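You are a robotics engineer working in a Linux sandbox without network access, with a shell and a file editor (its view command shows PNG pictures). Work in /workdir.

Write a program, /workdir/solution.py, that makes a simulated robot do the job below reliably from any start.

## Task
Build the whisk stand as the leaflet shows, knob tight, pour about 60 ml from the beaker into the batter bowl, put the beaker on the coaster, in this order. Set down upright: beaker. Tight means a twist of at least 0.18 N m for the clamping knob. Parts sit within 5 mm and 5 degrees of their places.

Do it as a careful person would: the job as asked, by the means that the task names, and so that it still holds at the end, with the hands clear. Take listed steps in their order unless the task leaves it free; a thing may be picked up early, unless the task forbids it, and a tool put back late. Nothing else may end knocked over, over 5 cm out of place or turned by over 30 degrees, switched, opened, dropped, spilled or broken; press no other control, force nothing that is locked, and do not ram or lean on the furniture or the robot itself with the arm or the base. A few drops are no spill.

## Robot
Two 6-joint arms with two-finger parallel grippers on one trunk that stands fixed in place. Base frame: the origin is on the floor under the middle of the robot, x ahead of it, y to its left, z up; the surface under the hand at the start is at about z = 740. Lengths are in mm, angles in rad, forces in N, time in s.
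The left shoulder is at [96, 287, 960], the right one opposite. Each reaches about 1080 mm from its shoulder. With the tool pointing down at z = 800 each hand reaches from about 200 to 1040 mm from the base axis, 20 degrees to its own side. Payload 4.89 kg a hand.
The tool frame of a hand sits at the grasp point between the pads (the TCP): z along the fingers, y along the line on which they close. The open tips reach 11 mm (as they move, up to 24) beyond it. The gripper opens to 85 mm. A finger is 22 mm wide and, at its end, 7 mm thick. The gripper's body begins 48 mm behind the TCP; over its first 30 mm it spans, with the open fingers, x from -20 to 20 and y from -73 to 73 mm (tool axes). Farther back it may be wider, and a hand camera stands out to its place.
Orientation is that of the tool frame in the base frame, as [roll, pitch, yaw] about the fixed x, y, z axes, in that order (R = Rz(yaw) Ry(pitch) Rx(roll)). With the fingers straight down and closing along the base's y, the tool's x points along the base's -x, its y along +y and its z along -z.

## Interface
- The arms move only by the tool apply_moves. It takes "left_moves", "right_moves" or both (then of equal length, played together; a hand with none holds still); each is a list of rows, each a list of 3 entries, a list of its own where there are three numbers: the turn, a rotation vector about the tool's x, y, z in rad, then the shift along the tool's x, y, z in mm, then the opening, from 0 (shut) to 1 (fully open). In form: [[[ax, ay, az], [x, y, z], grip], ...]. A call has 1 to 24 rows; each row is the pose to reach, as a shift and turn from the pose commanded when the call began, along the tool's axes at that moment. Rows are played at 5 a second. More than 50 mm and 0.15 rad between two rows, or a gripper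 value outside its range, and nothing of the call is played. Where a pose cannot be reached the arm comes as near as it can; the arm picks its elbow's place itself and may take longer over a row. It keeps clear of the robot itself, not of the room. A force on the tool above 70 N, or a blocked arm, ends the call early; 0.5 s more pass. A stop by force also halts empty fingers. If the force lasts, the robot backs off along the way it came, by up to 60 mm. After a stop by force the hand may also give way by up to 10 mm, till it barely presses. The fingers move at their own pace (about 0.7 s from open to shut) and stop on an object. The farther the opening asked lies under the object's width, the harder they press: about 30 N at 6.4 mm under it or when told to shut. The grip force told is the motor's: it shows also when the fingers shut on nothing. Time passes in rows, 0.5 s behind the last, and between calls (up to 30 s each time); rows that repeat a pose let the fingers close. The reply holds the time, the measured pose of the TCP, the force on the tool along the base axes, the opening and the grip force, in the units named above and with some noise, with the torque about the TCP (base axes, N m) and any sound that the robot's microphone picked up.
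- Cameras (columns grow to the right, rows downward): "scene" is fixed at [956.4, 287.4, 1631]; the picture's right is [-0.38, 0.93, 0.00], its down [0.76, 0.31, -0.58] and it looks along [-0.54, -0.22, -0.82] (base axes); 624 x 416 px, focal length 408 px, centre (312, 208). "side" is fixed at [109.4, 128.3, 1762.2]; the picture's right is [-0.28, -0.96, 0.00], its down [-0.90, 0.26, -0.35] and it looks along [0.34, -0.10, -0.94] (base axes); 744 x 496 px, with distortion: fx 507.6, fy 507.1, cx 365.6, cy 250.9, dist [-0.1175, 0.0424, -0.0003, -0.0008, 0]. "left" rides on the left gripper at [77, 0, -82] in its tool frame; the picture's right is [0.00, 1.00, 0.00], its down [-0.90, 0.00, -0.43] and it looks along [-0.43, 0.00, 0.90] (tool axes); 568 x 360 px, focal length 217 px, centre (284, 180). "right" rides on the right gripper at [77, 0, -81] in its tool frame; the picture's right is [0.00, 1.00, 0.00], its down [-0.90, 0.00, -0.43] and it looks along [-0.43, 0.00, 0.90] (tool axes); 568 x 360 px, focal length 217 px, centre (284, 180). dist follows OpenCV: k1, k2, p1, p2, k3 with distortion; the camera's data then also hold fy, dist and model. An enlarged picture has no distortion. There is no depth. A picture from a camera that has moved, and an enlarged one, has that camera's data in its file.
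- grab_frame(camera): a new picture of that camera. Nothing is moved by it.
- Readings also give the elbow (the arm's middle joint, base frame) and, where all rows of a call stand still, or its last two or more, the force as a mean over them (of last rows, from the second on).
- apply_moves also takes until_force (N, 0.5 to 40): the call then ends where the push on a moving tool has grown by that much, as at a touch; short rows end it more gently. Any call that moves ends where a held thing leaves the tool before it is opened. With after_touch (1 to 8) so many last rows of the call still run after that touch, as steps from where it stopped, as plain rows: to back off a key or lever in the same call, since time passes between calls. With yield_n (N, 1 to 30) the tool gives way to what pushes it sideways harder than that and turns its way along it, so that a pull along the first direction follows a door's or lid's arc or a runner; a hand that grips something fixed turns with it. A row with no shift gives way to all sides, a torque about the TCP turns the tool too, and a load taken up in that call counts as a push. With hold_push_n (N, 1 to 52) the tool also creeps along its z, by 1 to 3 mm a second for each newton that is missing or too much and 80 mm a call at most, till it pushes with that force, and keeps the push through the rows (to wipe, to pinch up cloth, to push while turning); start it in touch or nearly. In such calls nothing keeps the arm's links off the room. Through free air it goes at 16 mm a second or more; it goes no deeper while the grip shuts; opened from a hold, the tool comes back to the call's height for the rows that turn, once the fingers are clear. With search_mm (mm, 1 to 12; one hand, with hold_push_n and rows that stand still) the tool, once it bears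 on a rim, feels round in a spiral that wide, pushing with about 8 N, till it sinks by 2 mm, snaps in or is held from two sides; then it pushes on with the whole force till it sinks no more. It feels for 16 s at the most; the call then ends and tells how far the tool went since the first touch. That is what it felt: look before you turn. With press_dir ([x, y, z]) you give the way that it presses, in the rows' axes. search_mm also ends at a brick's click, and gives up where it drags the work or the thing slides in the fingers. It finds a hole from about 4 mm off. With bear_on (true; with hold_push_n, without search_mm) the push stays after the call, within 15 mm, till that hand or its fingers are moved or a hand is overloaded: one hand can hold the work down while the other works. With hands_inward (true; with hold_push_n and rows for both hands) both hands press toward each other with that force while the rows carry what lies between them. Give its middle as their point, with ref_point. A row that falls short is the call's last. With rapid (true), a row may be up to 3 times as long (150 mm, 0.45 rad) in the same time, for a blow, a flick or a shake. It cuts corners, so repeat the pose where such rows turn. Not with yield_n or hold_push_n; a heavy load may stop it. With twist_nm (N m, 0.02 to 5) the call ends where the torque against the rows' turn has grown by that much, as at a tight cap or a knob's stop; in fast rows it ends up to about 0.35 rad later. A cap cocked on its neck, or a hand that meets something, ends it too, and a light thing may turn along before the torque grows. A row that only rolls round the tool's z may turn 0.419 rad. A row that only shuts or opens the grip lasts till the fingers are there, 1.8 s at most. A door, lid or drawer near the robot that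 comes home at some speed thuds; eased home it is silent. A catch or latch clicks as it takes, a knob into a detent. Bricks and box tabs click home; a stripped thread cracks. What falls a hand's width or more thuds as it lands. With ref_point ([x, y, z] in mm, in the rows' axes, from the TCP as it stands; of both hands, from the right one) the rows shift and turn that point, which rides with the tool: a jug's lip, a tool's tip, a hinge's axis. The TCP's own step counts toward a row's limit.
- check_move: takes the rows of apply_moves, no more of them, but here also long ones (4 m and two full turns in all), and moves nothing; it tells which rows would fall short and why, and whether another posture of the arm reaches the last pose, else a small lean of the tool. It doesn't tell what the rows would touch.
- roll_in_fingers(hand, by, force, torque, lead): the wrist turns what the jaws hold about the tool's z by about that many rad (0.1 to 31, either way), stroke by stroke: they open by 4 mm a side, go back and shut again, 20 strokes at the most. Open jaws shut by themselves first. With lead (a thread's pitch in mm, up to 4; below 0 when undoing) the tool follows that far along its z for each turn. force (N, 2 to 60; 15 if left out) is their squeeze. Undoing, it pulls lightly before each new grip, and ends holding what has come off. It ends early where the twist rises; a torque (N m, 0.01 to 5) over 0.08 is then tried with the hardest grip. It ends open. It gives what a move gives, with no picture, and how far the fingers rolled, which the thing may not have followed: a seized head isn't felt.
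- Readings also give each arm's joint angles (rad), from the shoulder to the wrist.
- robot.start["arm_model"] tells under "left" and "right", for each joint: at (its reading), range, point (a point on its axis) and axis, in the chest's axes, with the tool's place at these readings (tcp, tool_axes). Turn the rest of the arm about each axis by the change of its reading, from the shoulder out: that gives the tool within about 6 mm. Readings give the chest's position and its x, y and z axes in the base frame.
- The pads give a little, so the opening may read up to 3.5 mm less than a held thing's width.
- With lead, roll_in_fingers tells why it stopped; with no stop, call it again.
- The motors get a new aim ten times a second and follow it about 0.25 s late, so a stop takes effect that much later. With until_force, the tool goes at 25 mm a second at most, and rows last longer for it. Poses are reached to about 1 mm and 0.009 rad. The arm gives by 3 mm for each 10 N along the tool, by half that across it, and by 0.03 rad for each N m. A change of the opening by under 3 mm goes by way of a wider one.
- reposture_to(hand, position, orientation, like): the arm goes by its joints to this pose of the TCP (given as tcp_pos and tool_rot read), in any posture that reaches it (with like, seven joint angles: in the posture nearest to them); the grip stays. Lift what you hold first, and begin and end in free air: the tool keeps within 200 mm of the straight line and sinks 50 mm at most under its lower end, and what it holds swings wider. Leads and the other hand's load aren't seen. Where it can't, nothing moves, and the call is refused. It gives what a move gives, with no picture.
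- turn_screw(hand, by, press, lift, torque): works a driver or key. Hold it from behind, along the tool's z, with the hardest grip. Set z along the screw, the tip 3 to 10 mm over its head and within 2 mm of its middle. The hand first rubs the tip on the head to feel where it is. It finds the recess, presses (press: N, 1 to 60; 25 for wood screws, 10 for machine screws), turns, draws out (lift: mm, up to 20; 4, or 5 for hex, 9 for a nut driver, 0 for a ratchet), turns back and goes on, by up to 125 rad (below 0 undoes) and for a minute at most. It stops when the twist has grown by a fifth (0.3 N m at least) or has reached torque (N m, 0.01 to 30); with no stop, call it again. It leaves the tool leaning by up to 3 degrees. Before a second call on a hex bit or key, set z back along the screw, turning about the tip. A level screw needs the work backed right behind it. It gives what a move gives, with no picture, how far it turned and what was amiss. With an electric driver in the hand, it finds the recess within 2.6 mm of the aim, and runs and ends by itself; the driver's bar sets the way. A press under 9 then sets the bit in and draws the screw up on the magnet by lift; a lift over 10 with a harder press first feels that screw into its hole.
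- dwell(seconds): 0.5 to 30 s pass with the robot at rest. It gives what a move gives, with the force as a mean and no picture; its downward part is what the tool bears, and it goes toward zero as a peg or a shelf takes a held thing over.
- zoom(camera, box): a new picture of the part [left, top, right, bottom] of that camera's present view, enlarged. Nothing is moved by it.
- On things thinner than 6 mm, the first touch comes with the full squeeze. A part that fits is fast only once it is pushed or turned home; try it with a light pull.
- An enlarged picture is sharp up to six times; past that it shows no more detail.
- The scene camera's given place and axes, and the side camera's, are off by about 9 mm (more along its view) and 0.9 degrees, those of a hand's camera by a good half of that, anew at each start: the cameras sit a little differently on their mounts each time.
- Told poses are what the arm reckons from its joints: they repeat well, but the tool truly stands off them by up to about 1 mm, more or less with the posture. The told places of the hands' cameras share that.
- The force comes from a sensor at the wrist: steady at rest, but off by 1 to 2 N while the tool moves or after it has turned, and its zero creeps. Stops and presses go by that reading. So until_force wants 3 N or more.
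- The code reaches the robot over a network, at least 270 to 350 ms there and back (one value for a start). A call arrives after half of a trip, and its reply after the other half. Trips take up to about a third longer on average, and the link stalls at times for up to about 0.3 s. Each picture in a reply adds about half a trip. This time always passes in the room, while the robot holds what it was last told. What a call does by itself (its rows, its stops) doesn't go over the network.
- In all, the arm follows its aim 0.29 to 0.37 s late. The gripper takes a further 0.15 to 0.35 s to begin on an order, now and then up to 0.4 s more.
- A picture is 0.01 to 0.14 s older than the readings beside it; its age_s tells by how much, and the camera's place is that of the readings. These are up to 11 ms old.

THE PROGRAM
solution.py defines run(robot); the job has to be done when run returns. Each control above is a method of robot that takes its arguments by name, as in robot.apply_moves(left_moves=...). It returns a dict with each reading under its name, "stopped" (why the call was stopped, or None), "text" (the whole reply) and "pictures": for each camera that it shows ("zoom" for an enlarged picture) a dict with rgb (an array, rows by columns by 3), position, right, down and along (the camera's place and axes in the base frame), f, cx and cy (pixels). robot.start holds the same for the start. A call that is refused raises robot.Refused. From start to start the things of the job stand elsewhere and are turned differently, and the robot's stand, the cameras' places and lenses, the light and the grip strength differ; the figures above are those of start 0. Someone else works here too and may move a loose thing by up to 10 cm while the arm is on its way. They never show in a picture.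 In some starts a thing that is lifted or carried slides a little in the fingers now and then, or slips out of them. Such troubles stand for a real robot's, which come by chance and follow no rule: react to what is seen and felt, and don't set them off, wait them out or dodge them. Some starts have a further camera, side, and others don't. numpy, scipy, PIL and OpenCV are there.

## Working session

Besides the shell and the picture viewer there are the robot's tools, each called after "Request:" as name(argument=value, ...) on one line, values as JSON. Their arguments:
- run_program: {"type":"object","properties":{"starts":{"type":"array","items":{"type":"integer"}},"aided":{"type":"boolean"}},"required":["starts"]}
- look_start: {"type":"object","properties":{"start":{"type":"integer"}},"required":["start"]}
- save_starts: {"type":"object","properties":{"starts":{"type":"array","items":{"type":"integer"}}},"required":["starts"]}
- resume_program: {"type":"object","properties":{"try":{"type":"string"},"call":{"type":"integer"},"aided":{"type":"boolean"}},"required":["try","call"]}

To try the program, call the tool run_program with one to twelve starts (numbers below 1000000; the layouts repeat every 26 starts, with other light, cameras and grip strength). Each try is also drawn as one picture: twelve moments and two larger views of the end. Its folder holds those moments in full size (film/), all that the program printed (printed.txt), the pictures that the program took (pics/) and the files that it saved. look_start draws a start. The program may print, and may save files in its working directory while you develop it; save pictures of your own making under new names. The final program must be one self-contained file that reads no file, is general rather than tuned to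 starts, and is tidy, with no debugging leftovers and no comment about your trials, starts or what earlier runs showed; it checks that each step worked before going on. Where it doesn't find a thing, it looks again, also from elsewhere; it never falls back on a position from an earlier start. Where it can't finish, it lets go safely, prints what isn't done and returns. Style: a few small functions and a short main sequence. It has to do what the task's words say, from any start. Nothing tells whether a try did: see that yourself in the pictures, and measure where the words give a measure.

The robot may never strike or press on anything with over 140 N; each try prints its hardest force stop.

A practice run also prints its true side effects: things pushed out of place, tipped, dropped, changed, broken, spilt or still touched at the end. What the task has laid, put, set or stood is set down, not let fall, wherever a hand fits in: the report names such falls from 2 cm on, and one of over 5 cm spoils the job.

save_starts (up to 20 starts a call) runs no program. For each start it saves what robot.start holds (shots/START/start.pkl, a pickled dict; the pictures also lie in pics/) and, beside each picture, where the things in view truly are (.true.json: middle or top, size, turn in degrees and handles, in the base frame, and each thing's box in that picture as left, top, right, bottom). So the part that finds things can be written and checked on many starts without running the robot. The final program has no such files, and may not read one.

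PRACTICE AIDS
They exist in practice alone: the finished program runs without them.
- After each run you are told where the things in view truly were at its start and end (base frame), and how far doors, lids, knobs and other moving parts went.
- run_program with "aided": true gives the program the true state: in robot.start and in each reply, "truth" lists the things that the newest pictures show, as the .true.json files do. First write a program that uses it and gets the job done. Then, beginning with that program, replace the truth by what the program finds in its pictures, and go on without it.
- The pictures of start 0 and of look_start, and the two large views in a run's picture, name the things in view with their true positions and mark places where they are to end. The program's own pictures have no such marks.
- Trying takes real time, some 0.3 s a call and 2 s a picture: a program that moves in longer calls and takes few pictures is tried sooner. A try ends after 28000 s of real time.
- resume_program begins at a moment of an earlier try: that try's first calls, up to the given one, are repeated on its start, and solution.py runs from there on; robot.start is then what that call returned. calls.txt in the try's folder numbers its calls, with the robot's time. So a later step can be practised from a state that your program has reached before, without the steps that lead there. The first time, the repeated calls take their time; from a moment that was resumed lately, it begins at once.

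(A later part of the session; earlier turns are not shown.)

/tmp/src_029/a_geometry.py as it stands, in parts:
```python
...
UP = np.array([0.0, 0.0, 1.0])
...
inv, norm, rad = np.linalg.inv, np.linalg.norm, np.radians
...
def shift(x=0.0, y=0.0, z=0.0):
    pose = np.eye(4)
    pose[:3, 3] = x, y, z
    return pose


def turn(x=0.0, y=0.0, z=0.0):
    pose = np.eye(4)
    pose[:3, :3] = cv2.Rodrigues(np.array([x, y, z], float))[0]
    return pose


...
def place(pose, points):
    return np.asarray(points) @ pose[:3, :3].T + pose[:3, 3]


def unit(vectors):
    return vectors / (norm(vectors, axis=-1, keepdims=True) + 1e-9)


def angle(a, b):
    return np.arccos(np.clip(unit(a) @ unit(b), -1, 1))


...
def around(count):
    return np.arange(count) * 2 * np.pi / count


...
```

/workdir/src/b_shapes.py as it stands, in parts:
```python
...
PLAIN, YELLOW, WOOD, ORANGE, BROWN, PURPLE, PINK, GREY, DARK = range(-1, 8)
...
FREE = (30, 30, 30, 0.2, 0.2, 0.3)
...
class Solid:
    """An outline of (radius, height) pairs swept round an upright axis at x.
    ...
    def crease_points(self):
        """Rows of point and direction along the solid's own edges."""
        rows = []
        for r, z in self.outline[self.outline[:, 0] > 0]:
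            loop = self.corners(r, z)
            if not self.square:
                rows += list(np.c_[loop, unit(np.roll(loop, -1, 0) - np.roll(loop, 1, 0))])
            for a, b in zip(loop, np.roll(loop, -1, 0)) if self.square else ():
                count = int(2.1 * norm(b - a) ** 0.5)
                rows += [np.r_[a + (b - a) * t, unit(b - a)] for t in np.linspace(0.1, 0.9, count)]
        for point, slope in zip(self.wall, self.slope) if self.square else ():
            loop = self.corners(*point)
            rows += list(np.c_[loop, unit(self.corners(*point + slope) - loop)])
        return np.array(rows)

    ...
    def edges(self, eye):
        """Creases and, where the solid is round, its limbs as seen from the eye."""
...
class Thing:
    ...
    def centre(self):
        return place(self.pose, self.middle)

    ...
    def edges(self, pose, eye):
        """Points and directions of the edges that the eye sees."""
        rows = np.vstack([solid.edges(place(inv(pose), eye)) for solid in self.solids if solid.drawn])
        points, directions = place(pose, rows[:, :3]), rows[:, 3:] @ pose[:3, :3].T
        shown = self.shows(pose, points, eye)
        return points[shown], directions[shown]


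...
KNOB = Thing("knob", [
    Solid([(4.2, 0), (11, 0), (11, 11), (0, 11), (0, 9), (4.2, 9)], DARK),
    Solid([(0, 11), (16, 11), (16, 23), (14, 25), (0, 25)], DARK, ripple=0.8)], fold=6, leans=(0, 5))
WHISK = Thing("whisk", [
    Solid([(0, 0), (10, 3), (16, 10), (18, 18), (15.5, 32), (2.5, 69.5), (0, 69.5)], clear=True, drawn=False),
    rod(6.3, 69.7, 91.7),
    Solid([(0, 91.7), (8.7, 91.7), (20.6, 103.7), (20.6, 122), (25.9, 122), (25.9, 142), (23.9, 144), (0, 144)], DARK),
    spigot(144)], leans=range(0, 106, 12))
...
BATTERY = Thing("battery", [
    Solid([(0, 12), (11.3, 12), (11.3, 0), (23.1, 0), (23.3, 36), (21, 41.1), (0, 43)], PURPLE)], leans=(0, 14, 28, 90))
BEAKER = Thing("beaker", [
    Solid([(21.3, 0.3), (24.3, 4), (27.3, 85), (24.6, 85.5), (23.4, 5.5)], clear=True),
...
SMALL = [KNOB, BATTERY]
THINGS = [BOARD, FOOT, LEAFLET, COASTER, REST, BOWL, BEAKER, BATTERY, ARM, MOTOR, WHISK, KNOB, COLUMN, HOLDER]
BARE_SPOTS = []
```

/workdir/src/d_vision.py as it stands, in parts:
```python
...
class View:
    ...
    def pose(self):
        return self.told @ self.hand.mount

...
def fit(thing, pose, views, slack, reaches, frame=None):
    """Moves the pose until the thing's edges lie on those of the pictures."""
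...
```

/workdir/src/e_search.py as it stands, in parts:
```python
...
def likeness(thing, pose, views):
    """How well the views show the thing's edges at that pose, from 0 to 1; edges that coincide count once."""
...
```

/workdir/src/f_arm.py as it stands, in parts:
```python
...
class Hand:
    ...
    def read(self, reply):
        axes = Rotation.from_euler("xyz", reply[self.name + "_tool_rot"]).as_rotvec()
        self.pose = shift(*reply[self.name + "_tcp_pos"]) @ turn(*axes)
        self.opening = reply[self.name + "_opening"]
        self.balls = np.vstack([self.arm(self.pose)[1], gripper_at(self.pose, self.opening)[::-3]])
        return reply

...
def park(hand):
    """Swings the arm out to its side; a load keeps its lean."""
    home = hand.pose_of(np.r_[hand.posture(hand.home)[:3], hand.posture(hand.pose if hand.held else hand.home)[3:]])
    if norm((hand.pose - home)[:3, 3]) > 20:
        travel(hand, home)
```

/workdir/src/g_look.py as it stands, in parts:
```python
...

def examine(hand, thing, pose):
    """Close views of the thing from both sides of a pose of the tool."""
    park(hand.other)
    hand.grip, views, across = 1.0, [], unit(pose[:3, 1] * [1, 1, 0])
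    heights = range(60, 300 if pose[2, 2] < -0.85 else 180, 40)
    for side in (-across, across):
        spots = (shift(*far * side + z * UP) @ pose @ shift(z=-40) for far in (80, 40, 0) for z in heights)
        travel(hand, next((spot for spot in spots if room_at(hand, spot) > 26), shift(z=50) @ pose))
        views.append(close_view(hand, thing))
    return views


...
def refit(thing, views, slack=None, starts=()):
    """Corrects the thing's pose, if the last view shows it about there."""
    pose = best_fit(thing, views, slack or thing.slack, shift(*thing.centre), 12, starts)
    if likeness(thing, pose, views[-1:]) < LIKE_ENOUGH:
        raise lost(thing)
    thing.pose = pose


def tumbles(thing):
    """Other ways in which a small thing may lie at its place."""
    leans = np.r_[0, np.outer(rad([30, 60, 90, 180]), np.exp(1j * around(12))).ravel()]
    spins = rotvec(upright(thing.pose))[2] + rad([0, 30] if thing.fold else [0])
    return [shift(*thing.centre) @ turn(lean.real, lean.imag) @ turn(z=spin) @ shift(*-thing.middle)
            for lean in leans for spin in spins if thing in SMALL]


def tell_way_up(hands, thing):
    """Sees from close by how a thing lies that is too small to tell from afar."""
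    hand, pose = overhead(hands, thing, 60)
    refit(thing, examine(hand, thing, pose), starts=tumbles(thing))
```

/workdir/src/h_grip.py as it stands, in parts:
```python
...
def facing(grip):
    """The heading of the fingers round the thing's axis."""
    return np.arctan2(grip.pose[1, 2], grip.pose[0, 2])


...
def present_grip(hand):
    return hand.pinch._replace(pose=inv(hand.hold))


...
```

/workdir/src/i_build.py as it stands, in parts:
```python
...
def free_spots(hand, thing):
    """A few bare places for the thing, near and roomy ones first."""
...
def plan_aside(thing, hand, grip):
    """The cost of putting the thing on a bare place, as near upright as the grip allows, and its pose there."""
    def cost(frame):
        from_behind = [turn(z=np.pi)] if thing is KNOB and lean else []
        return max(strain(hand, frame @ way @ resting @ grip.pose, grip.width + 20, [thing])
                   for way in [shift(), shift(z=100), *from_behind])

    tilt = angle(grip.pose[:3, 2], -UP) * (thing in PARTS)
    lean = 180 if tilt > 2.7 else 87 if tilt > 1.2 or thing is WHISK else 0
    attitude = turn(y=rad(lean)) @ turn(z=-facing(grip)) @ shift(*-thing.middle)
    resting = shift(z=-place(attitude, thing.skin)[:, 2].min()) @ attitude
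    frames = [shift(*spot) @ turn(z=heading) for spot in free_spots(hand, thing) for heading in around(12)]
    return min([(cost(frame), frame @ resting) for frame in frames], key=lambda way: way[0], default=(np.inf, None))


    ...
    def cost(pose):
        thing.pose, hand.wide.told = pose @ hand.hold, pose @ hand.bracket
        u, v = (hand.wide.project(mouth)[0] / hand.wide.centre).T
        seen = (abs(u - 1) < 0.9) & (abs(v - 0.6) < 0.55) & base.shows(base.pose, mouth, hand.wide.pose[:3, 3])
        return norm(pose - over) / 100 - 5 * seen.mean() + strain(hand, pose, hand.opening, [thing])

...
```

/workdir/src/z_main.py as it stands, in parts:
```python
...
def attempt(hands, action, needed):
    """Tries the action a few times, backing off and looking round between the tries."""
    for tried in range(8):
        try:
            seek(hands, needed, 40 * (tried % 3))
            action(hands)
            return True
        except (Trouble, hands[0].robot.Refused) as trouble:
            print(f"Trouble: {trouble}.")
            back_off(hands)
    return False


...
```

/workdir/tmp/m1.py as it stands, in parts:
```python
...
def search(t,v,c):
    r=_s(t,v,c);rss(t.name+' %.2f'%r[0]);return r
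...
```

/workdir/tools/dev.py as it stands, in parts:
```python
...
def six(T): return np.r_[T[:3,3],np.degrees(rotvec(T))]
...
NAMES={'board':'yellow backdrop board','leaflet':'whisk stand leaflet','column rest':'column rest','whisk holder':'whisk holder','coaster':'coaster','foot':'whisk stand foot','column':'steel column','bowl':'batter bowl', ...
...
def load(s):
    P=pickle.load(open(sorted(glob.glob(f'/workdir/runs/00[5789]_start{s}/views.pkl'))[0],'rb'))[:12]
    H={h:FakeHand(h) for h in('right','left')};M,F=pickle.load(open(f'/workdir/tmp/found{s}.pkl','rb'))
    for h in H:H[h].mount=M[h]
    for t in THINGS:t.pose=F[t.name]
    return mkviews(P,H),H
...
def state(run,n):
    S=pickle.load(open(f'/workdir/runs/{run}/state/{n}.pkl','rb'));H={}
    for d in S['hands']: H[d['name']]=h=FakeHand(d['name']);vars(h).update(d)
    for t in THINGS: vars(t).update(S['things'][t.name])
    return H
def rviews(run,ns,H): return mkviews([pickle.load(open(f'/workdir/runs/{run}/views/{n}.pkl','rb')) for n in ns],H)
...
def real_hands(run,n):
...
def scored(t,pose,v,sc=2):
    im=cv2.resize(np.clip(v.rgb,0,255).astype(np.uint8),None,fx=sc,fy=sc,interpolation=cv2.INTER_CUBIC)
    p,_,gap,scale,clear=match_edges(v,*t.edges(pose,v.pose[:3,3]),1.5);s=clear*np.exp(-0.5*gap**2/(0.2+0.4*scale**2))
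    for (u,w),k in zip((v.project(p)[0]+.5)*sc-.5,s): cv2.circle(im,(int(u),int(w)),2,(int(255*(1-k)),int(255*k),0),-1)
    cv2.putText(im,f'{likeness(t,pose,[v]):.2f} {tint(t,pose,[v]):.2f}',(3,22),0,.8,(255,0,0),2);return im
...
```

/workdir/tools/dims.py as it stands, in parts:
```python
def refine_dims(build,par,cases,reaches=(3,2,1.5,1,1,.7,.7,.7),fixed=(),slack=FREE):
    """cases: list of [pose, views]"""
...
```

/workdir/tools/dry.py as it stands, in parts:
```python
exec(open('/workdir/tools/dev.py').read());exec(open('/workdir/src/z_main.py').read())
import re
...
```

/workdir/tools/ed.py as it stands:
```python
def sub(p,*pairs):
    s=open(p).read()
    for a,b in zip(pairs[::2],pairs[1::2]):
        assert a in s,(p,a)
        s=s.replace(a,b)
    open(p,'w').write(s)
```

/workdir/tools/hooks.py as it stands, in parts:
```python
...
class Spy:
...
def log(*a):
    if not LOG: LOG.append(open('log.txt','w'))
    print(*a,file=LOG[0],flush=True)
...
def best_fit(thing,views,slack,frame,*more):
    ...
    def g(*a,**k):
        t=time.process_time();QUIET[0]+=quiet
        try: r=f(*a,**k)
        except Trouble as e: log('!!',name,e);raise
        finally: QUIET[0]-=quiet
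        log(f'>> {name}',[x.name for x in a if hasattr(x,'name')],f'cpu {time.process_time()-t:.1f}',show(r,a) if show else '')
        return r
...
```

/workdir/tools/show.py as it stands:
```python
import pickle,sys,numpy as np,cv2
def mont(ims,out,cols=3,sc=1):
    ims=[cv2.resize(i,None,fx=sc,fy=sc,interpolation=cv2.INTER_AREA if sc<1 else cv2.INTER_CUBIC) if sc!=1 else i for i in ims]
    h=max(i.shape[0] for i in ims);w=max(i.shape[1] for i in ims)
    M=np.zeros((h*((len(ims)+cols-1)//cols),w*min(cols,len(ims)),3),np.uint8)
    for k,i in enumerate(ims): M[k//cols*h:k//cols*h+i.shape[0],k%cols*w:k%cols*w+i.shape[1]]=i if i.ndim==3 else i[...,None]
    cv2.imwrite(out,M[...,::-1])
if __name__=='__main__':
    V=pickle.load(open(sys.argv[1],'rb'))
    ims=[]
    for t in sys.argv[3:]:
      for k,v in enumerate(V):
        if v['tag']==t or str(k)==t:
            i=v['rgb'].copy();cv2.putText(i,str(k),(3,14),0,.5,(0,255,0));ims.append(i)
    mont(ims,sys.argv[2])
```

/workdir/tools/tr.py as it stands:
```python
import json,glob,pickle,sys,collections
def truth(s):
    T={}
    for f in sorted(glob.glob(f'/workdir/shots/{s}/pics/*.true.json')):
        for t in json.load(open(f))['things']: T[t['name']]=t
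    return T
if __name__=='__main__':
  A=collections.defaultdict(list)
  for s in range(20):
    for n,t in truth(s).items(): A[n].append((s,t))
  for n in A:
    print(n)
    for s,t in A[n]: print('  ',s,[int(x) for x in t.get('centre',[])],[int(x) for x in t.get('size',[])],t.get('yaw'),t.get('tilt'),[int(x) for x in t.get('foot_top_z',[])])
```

View /workdir/tmp/a.png

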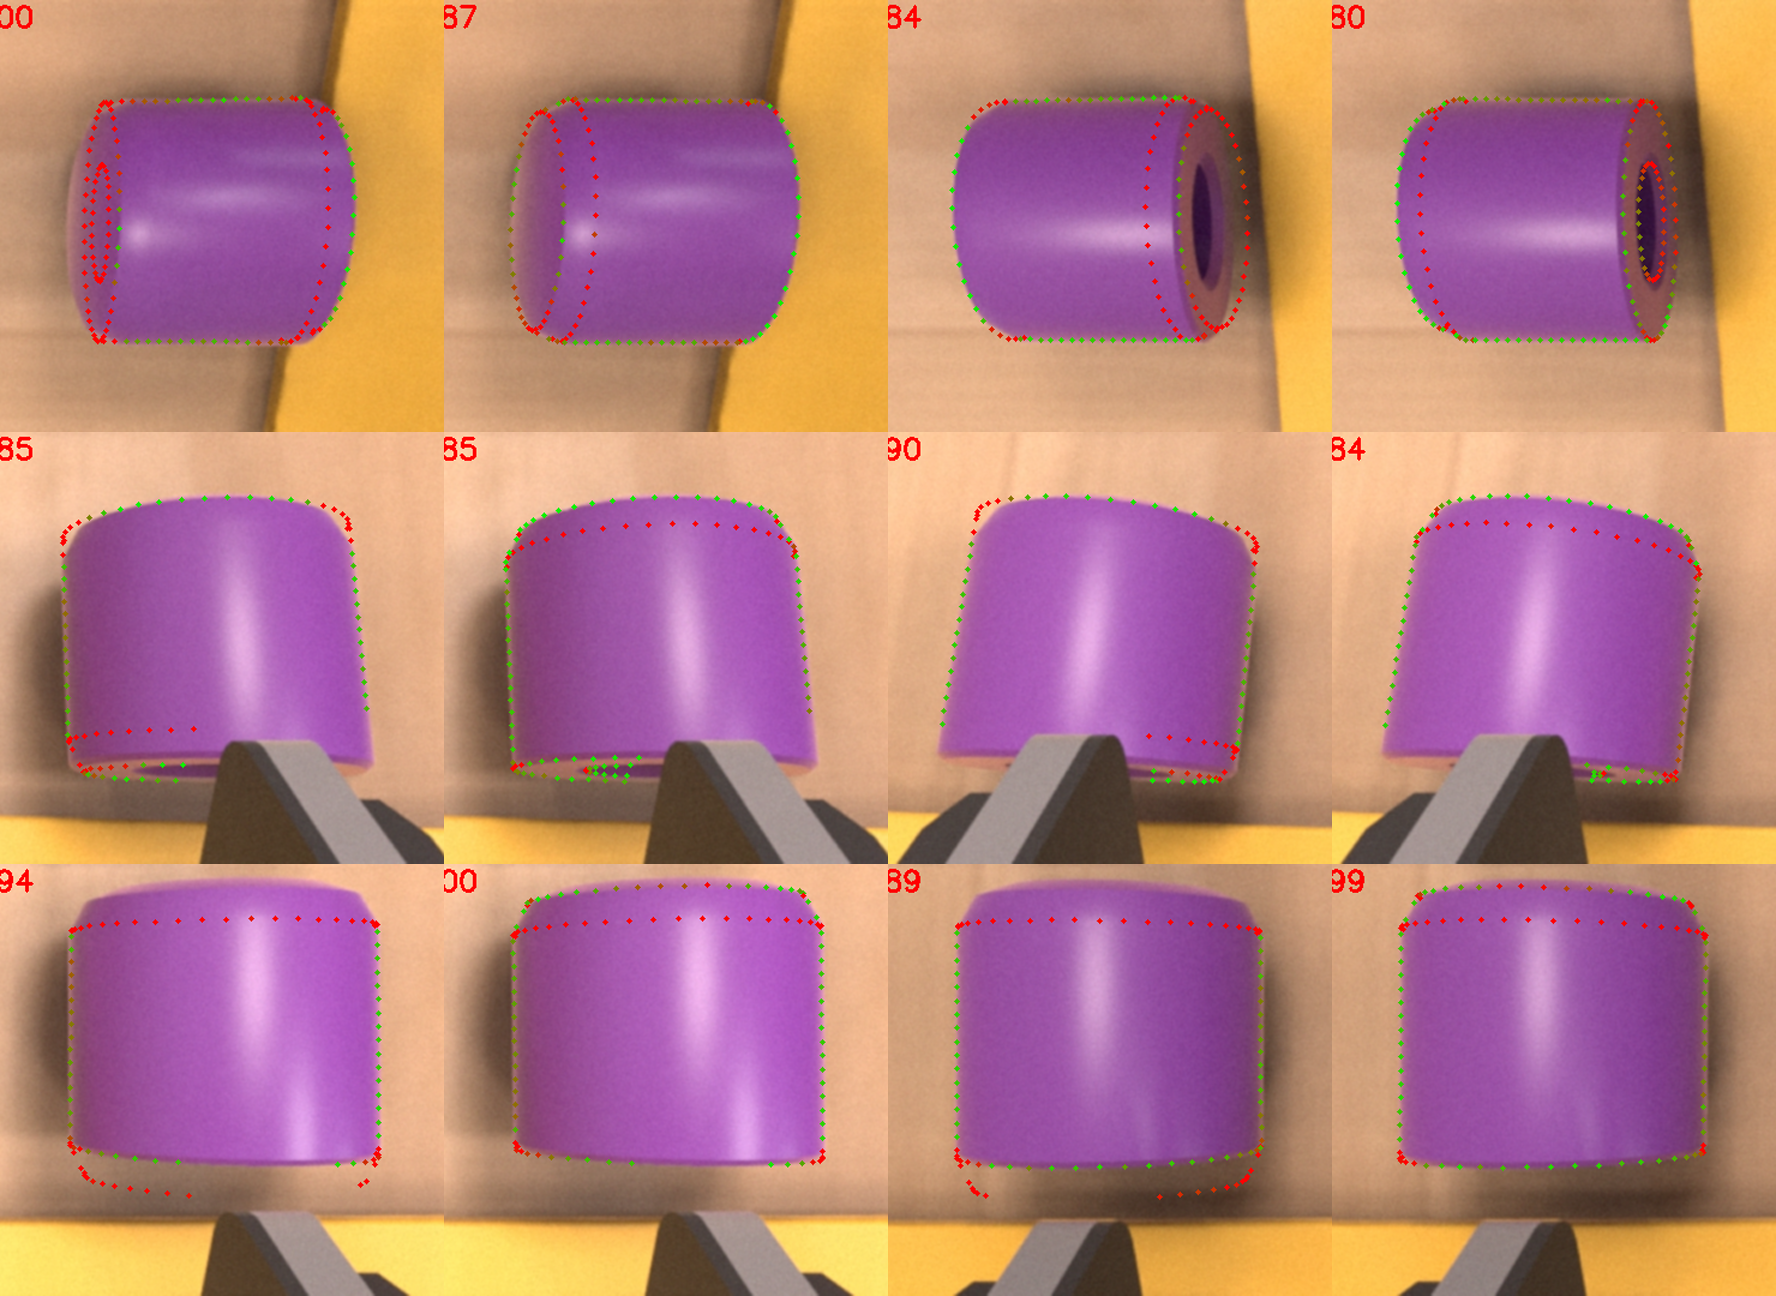

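```bash
cd /workdir && cat > tmp/f5.py <<'E'
exec(open('/workdir/tools/dev.py').read());exec(open('/workdir/tools/dims.py').read())
import re
R='034_start105';cases=[];t=BATTERY
for ns in([243,245,247,249,251],[262,264,266]):
    H=state(R,ns[-1]);V=rviews(R,ns,H);w=t.pose
    t.pose=w@shift(*t.middle)@turn(x=np.pi)@shift(*-t.middle)
    cases.append([best_fit(t,V,t.slack,shift(*t.centre),30),V])
for R in ['034_start107','034_start109','034_start111','034_start115','034_start117','034_start119']:
    l=[l for l in open(f'runs/{R}/log.txt') if re.search(r'fit battery v\[\d+, \d+, \d+\]',l)][0];ns=eval(re.search(r'v(\[.*?\])',l)[1])
    H=state(R,ns[-1]);cases.append([t.pose,rviews(R,ns,H)])
B=lambda p:[Solid([(0,12),(11.3,12),(p.a,p.az),(p.b,0),(p.c,0),(p.d,p.dz),(p.e,p.ez),(0,43.5)],PURPLE)]
par=dict(a=11.3,az=2,b=13.3,c=23.1,d=23.3,dz=36,e=21,ez=41.1)
th=refine_dims(B,par,cases)
for t in THINGS:t.pose=None
mont([scored(th,c[0],v,1)[:,80:490] for c in cases[:4] for v in c[1]][:12],'tmp/a.png',4,1)
for c in cases: print('%.2f %.2f'%(likeness(BATTERY,fit(BATTERY,c[0],c[1],FREE,(2,1,.8)),c[1]),likeness(th,*c)))
E
python3 tmp/f5.py
```

```text
{'a': 11.9, 'az': 2.7, 'b': 13.0, 'c': 23.4, 'd': 23.5, 'dz': 35.2, 'e': 21.0, 'ez': 40.5} med gap 0.09
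    [ 390.16 -407.72  763.6     0.33  128.25 -126.3 ]
    [ 389.45 -414.21  763.78   12.37  120.92 -122.11]
    [ 393.92 -419.7   749.69   -0.3    -0.05  144.06]
    [ 674.05 -346.37  749.64   -0.25   -0.    143.97]
    [ 691.23 -177.84  747.02   10.32   13.41   73.58]
    [ 377.83 -317.76  748.77    0.05    0.25   -0.11]
    [ 373.75 -340.    749.15    0.11    0.11   -0.04]
    [ 802.28 -222.74  741.43    0.47    0.05 -143.32]
0.41 0.44
0.43 0.45
0.62 0.66
0.60 0.60
0.54 0.57
0.57 0.59
0.59 0.61
0.54 0.54
```

View /workdir/tmp/a.png

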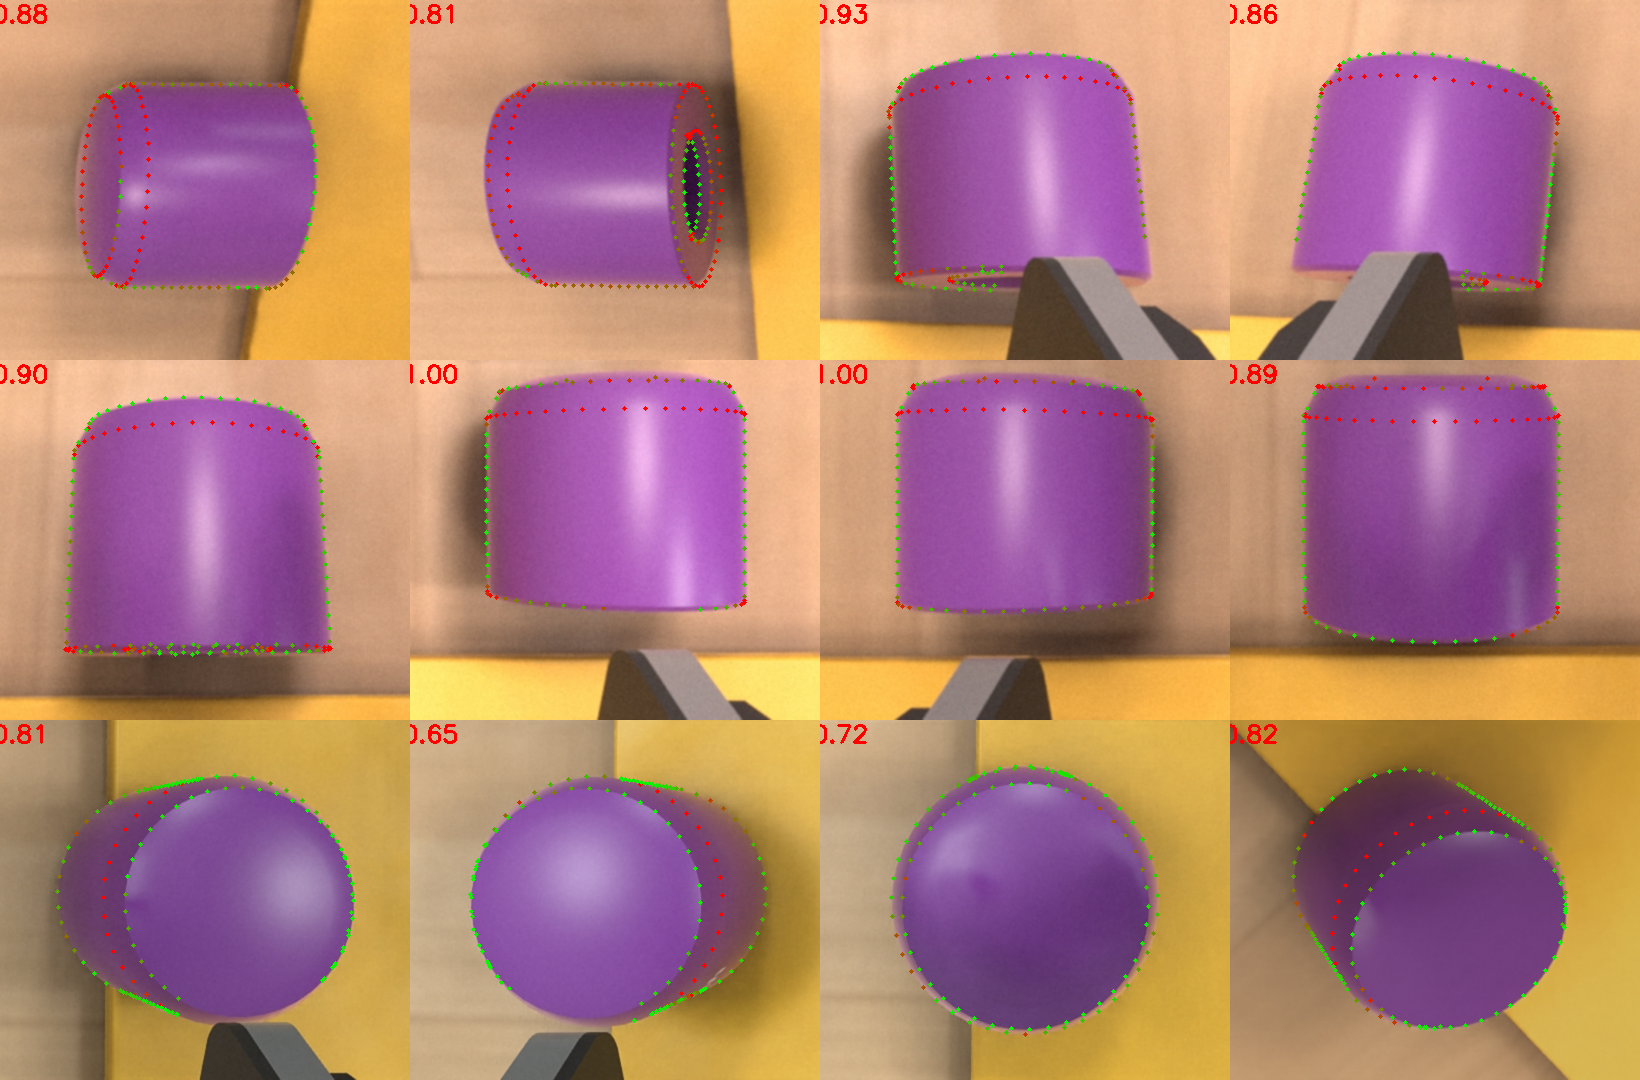

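```bash
cd /workdir && python3 - <<'E'
exec(open('tools/ed.py').read())
sub('src/b_shapes.py','''    Solid([(0, 12), (11.3, 12), (11.3, 0), (23.1, 0), (23.3, 36), (21, 41.1), (0, 43)], PURPLE)], leans=(0, 14, 28, 90))
''','''    Solid([(0, 12), (11.3, 12), (11.5, 2.2), (13.2, 0), (23.3, 0), (23.5, 35.7), (21, 41), (0, 43.3)], PURPLE)],
    leans=(0, 14, 28, 90))
''')
E
cat > tmp/f6.py <<'E'
exec(open('/workdir/tools/dev.py').read());cv2.setNumThreads(1)
import re
t={'b':BATTERY,'k':KNOB}[sys.argv[1]];var=sys.argv[2]
if 's' in var: s=BATTERY.solids[0];s.creases=s.creases[abs(s.creases[:,2]-35.7)>.1]
_t=tumbles
if 'f' in var:
    def tumbles(t): return _t(t)+[t.pose@shift(*t.middle+z*UP)@turn(np.pi)@shift(*-t.middle) for z in range(-9,10,3)]
rng=np.random.default_rng(0);bad=0;n=0;E=[];M=[]
for R in sorted(glob.glob('runs/02[5679]_*')+glob.glob('runs/034_*')):
    R=R[5:]
    for l in open(f'runs/{R}/log.txt'):
        m=re.search(r'fit %s v(\[\d+, \d+\]).*tilt ([\d.]+)/(\d+)'%t.name,l)
        if not m: continue
        ns=eval(m[1])
        try: H=state(R,ns[-1]);V=rviews(R,ns,H)
        except FileNotFoundError: continue
        if t.pose is None or t.centre[2]>850: continue
        if R=='034_start105' and t is BATTERY and ns[0]>240: t.pose=t.pose@shift(*t.middle)@turn(x=np.pi)@shift(*-t.middle)
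        T=pickle.load(open(f'runs/{R}/state/{ns[-1]}.pkl','rb'))['truth'][NAMES[t.name]]
        right=best_fit(t,V,t.slack,shift(*t.centre),20);E.append(norm(place(right,t.middle)-T['centre']))
        if E[-1]>6: E.pop();continue
        for k in range(2):
            t.pose=right if k else fit(t,shift(*rng.normal(size=3)*2.5)@right@shift(*t.middle)@turn(x=np.pi)@shift(*-t.middle),V,t.slack,(4,2,1))
            w=likeness(t,t.pose,V)
            p=best_fit(t,V,t.slack,shift(*t.centre),12,tumbles(t));a=np.degrees(angle(p[:3,2],right[:3,2]));n+=1
            if not k: M.append(likeness(t,right,V)-likeness(t,best_fit(t,V,t.slack,shift(*t.centre),12),V))
            if a>20 or int(m[3])>40 and not k: bad+=a>20;print(R,ns,k,'true tilt',m[3],'off %.0f right %.2f got %.2f wrong %.2f'%(a,likeness(t,right,V),likeness(t,p,V),w),flush=True)
print(sys.argv[1:],'bad',bad,'of',n,'err',np.mean(E).round(2),np.max(E).round(2),'margins',np.sort(M)[:8],np.median(M).round(2))
E
(python3 tmp/f6.py b - > tmp/o1.txt; python3 tmp/f6.py b f >> tmp/o1.txt) 2>&1 & (python3 tmp/f6.py b s > tmp/o2.txt; python3 tmp/f6.py b sf >> tmp/o2.txt) 2>&1; wait; cat tmp/o1.txt tmp/o2.txt
```

```text
034_start105 [243, 245] 0 true tilt 90 off 0 right 0.49 got 0.48 wrong 0.34
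034_start105 [247, 249] 0 true tilt 90 off 0 right 0.55 got 0.55 wrong 0.44
034_start105 [262, 264] 0 true tilt 90 off 0 right 0.47 got 0.48 wrong 0.43
['b', '-'] bad 0 of 104 err 1.52 2.54 margins [0.02 0.04 0.15 0.21 0.22 0.24 0.24 0.24] 0.28
034_start105 [243, 245] 0 true tilt 90 off 0 right 0.49 got 0.49 wrong 0.34
034_start105 [247, 249] 0 true tilt 90 off 0 right 0.55 got 0.55 wrong 0.44
034_start105 [262, 264] 0 true tilt 90 off 0 right 0.47 got 0.48 wrong 0.43
['b', 'f'] bad 0 of 104 err 1.52 2.54 margins [0.02 0.04 0.15 0.21 0.22 0.24 0.24 0.24] 0.28
034_start105 [243, 245] 0 true tilt 90 off 0 right 0.57 got 0.57 wrong 0.39
034_start105 [247, 249] 0 true tilt 90 off 0 right 0.71 got 0.71 wrong 0.49
034_start105 [262, 264] 0 true tilt 90 off 0 right 0.60 got 0.59 wrong 0.54
['b', 's'] bad 0 of 104 err 1.51 2.52 margins [0.07 0.12 0.19 0.34 0.38 0.38 0.38 0.39] 0.43
034_start105 [243, 245] 0 true tilt 90 off 0 right 0.57 got 0.58 wrong 0.39
034_start105 [247, 249] 0 true tilt 90 off 0 right 0.71 got 0.71 wrong 0.49
034_start105 [262, 264] 0 true tilt 90 off 0 right 0.60 got 0.60 wrong 0.54
['b', 'sf'] bad 0 of 104 err 1.51 2.52 margins [0.07 0.12 0.19 0.34 0.38 0.38 0.38 0.39] 0.43
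```

```bash
cd /workdir && python3 - <<'E'
exec(open('tools/ed.py').read())
sub('src/b_shapes.py','''        """Rows of point and direction along the solid's own edges."""
        rows = []
        for r, z in self.outline[self.outline[:, 0] > 0]:
''','''        """Rows of point and direction along the solid's own sharp edges."""
        rows, bends = [], np.diff(np.angle(np.diff(self.outline @ [1, 1j])))
        for r, z in self.outline[np.r_[True, np.cos(bends) < 0.87, True] & (self.outline[:, 0] > 0)]:
''')
sub('src/g_look.py','''def examine(hand, thing, pose):
    """Close views of the thing from both sides of a pose of the tool."""
    park(hand.other)
    hand.grip, views, across = 1.0, [], unit(pose[:3, 1] * [1, 1, 0])
''','''def examine(hand, thing, pose, line=0):
    """Close views of the thing from both sides of a pose of the tool, or from both ends of a line."""
    park(hand.other)
    hand.grip, views, across = 1.0, [], unit((pose[:3, 1] + 4 * line) * [1, 1, 0])
''','''    """Other ways in which a small thing may lie at its place."""
    leans =''','''    """Other ways in which a small thing may lie at its place."""
    if thing not in SMALL:
        return []
    leans =''','''    return [shift(*thing.centre) @ turn(lean.real, lean.imag) @ turn(z=spin) @ shift(*-thing.middle)
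            for lean in leans for spin in spins if thing in SMALL]
''','''    frames = [shift(*thing.centre) @ turn(lean.real, lean.imag) @ turn(z=spin) for lean in leans for spin in spins]
    frames += [thing.pose @ shift(*thing.middle + z * UP) @ turn(x=np.pi) for z in range(-9, 10, 3)]
    return [frame @ shift(*-thing.middle) for frame in frames]
''','refit(thing, examine(hand, thing, pose), starts','refit(thing, examine(hand, thing, pose, thing.pose[:3, 2]), starts')
sub('src/i_build.py','''    lean = 180 if tilt > 2.7 else 87 if tilt > 1.2 or thing is WHISK else 0
    attitude = turn(y=rad(lean)) @ turn(z=-facing(grip)) @ shift(*-thing.middle)
    resting = shift(z=-place(attitude, thing.skin)[:, 2].min()) @ attitude
    frames = [shift(*spot) @ turn(z=heading) for spot in free_spots(hand, thing) for heading in around(12)]
    return min([(cost(frame), frame @ resting) for frame in frames], key=lambda way: way[0], default=(np.inf, None))
''','''    leans = [180] if tilt > 2.7 else [87] if tilt > 1.2 or thing is WHISK else [0, 87] if tilt > 0.6 else [0]
    frames = [shift(*spot) @ turn(z=heading) for spot in free_spots(hand, thing) for heading in around(12)]
    for lean in leans if frames else ():
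        attitude = turn(y=rad(lean)) @ turn(z=-facing(grip)) @ shift(*-thing.middle)
        resting = shift(z=-place(attitude, thing.skin)[:, 2].min()) @ attitude
        best = min(frames, key=cost)
        if cost(best) < np.inf:
            return cost(best) + 5 * leans.index(lean), best @ resting
    return np.inf, None
''')
sub('src/z_main.py','range(8)','range(10)')
E
awk 'length>120' src/*.py; cat > tmp/f3.py <<'E'
exec(open('/workdir/tools/dev.py').read())
R='034_start105';hands=real_hands(R,291);BARE_SPOTS[:]=pickle.load(open(f'runs/{R}/state/291.pkl','rb'))['spots']
h=hands[0];g=present_grip(h);c,p=plan_aside(BATTERY,h,g);print(c,six(p),(p@g.pose)[:3,2])
for ns in([243,245],[247,249],[262,264]):
    H=state(R,ns[-1]-1);V=rviews(R,ns,H);print(BATTERY.pose[:3,2],end=' ');refit(BATTERY,V,starts=tumbles(BATTERY));print(BATTERY.pose[:3,2],likeness(BATTERY,BATTERY.pose,V))
E
python3 tmp/f3.py; python3 tmp/f6.py k - ; n=$(grep -n "check_bowl" runs/034_start113/log.txt | tail -1 | cut -d: -f1); tail -n +$n runs/034_start113/log.txt | grep -v '^#.*g=85' | sed 's/M=\[[^]]*\]//' | cut -c1-230 | head -40
```

```text
5.913232132495793 [ 471.28 -521.19  762.91  -51.06   87.87  -92.89] [-0.35  0.2  -0.91]
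[0.02 0.99 0.13] [-0.   -1.    0.01] 0.5674870023201316
[-0.03  1.    0.08] [-0.01 -1.    0.  ] 0.711634092968453
[ 0.01  1.   -0.02] [-0.01 -1.   -0.  ] 0.5965252716699093
025_start13 [158, 160] 0 true tilt 70 off 0 right 0.58 got 0.58 wrong 0.23
025_start13 [193, 195] 0 true tilt 70 off 1 right 0.22 got 0.23 wrong 0.10
025_start13 [193, 195] 1 true tilt 70 off 65 right 0.22 got 0.55 wrong 0.22
025_start13 [260, 263] 0 true tilt 70 off 64 right 0.34 got 0.49 wrong 0.28
025_start13 [260, 263] 1 true tilt 70 off 64 right 0.34 got 0.50 wrong 0.34
026_start19 [144, 146] 0 true tilt 180 off 0 right 0.59 got 0.59 wrong 0.42
026_start19 [148, 150] 0 true tilt 180 off 0 right 0.58 got 0.58 wrong 0.24
026_start19 [165, 167] 0 true tilt 90 off 0 right 0.54 got 0.54 wrong 0.10
['k', '-'] bad 3 of 90 err 1.51 4.39 margins [0.03 0.05 0.16 0.2  0.2  0.2  0.21 0.22] 0.27
>> check_bowl [] cpu 2.4 
>> flatten_coaster [] cpu 0.0 
>> choose ['beaker'] cpu 5.8 left grip [ -0.01  -0.45  62.35 -95.52  96.66  46.59] w 53 open 79 posture [ -0.36 454.57   0.59   0.4    0.84   2.1 ]
>> choose ['beaker'] cpu 0.3 left grip [ -0.01  -0.45  62.35 -95.52  96.66  46.59] w 53 open 79 posture [ -0.36 454.57   0.59   0.4    0.84   2.1 ]
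   fit beaker v[391, 393] like 0.57 moved [ 0.14 -0.32  0.5   0.44  0.88  0.  ] at [443.19 325.8  749.15] err [ 0.23 -1.49  0.83] tilt 0.3/0 yaw 0.0/86.0
#394 1274s apply l n=8 g=79  p=[442.9, 324.6, 856.6] F=[2.1, 3.4, 3.2]  op=79.5 
   fit beaker v[391, 393, 395] like 0.55 moved [ 0.09  0.04 -0.08 -0.05 -0.13 -0.  ] at [443.39 325.81 749.08] err [ 0.32 -1.44  0.75] tilt 0.2/0 yaw 0.0/86.0
#396 1278s apply l n=4 g=79 {'until_force': 8} p=[443.8, 325.2, 811.2] F=[-0.2, -0.1, 0.3]  op=79.5 
#397 1281s apply l n=2 g=0  p=[443.9, 325.1, 811.4] F=[-0.7, -0.7, 0.2]  op=52.8 
#398 1283s apply l n=6 g=0  p=[443.7, 325.8, 841.0] F=[-0.3, -0.1, -2.1]  op=52.8 
   fit beaker v[399] like 0.45 moved [-0.03 -0.19  0.07  0.01 -0.03 -0.02] at [443.86 326.6  778.66] err [-0.22 -0.67  0.34] tilt 0.2/0 yaw 0.0/86.0
   fit beaker v[399] like 0.47 moved [ 0.3  -0.63 -0.34  0.19 -1.01 -0.25] at [444.63 327.12 778.66] err [ 0.32 -0.88  0.32] tilt 1.2/0 yaw 0.0/86.0
>> check_hold ['left'] cpu 0.8 beaker hold [ 48.84  -0.21  38.75  95.48 -96.6  -46.68] err [-0.22 -0.67  0.34] tilt 0.2/0 yaw 0.0/86.0
>> fetch ['beaker'] cpu 4.7 
#400 1289s apply l n=24 g=0  p=[443.8, 326.2, 1078.5] F=[-0.4, -0.3, -0.6]  op=0.0 stopped in row 8 (left hand): the held thing left the tool; the commanded pose is now the measured one
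!! pour the beaker slipped out
>> back_off [] cpu 0.0 
>> find [] cpu 6.5 
      beaker [452.34 336.49 750.17  -1.39  -0.83   0.02] 0.57 err [ 0.61 -0.58  1.84] tilt 1.6/0 yaw 0.0/94.0
>> choose ['beaker'] cpu 6.9 left grip [  0.01  -0.45  62.35 -97.14  95.47  47.38] w 53 open 79 posture [ -0.32 456.88   6.1    0.37   0.82   2.07]
>> choose ['beaker'] cpu 0.3 left grip [  0.01  -0.45  62.35 -97.14  95.47  47.38] w 53 open 79 posture [ -0.32 456.88   6.1    0.37   0.82   2.07]
   fit beaker v[430, 432] like 0.52 moved [-0.49 -0.93 -0.14  1.06  1.56 -0.06] at [450.68 336.36 750.02] err [ 0.12 -1.5   1.69] tilt 0.8/0 yaw -0.0/94.0
#433 1391s apply l n=7 g=79  p=[451.2, 336.4, 857.8] F=[-0.3, -0.2, 0.5]  op=79.2 
   fit beaker v[430, 432, 434] like 0.54 moved [ 0.37  0.5  -0.59  0.38 -0.62 -0.  ] at [451.52 337.14 749.43] err [ 0.49 -1.    1.11] tilt 0.1/0 yaw -0.0/94.0
#435 1396s apply l n=4 g=79 {'until_force': 8} p=[451.0, 336.5, 811.5] F=[-0.1, 0.2, -0.1]  op=79.2 
#436 1398s apply l n=2 g=0  p=[451.0, 336.4, 811.7] F=[0.3, -0.1, 0.2]  op=52.5 
#437 1401s apply l n=6 g=0  p=[451.0, 336.7, 841.5] F=[0.0, -0.5, -2.5]  op=52.5 
   fit beaker v[438] like 0.44 moved [-0.17 -0.31 -0.07  0.02 -0.07 -0.03] at [450.82 337.55 779.41] err [-0.23 -1.64  1.09] tilt 0.1/0 yaw -0.0/94.0
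   fit beaker v[438] like 0.48 moved [ 0.03 -0.77 -0.31  0.29 -1.1  -0.37] at [451.73 338.37 779.42] err [ 0.37 -1.59  1.08] tilt 1.2/0 yaw -0.0/94.0
>> check_hold ['left'] cpu 0.9 beaker hold [ 48.46  -0.36  38.83  96.98 -95.87 -47.68] err [-0.23 -1.64  1.09] tilt 0.1/0 yaw -0.0/94.0
>> fetch ['beaker'] cpu 4.8 
#439 1410s apply l n=24 g=0  p=[663.5, 280.9, 1181.2] F=[-1.6, -0.5, -2.1]  op=52.5 
#440 1416s apply l n=24 g=0  p=[512.9, 146.6, 1007.1] F=[-3.7, -1.9, -2.7]  op=52.5 
#441 1418s apply l n=4 g=0  p=[513.1, 145.6, 921.2] F=[-3.5, -2.6, -3.2]  op=52.5 
   fit beaker v[442] like 0.51 moved [ 0.45 -0.02  0.23  0.01  0.01 -0.01] at [513.05 144.84 858.61] err [0.28 1.05 1.29] tilt 0.2/0 yaw -174.6/-81.0
   fit beaker v[442] like 0.52 moved [ 1.29 -0.09 -0.53 -0.03 -1.71  0.04] at [513.13 144.11 858.45] err [0.17 1.59 1.11] tilt 1.8/0 yaw -174.6/-81.0
>> check_hold ['left'] cpu 0.6 beaker hold [ 48.92  -0.39  39.05  96.97 -95.88 -47.7 ] err [0.28 1.05 1.29] tilt 0.2/0 yaw -174.6/-81.0
>> level [] cpu 0.1 v442 64.5
#443 1424s apply l n=21 g=0  p=[507.5, 147.9, 927.5] F=[-3.1, -1.4, -3.5]  op=52.5 
#444 1430s dwell r n= g=-1 {'seconds': 5} p=[407.7, -600.1, 1148.0] F=[-0.7, 0.2, -0.6]  op=85.2 
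```

```bash
cd /workdir && tools/mk.sh final && wc -l solution.py && python3 -c "import ast;ast.parse(open('solution.py').read())" && cat tools/mk.sh && cat tmp/both.sh && ls runs | tail -20
```

```text
1483 solution.py
#!/bin/bash
# mk.sh [final | trial.py]
cd /workdir
if [ "$1" = final ]; then cat src/*.py > solution.py; else cat src/*.py tools/hooks.py $1 > solution.py; fi
python3 -c "import runpy;runpy.run_path(\"solution.py\")"
python3 $1 0 1 2 3 4 6 7 9 > tmp/o1.txt 2>&1 & python3 $1 10 11 12 13 16 17 18 19 > tmp/o2.txt 2>&1; wait; cat tmp/o1.txt tmp/o2.txt
030_start104
030_start106
030_start108
030_start110
030_start112
030_start114
030_start116
030_start118
030_start120
030_start125
032_start116
033_start40
034_start105
034_start107
034_start109
034_start111
034_start113
034_start115
034_start117
034_start119
```

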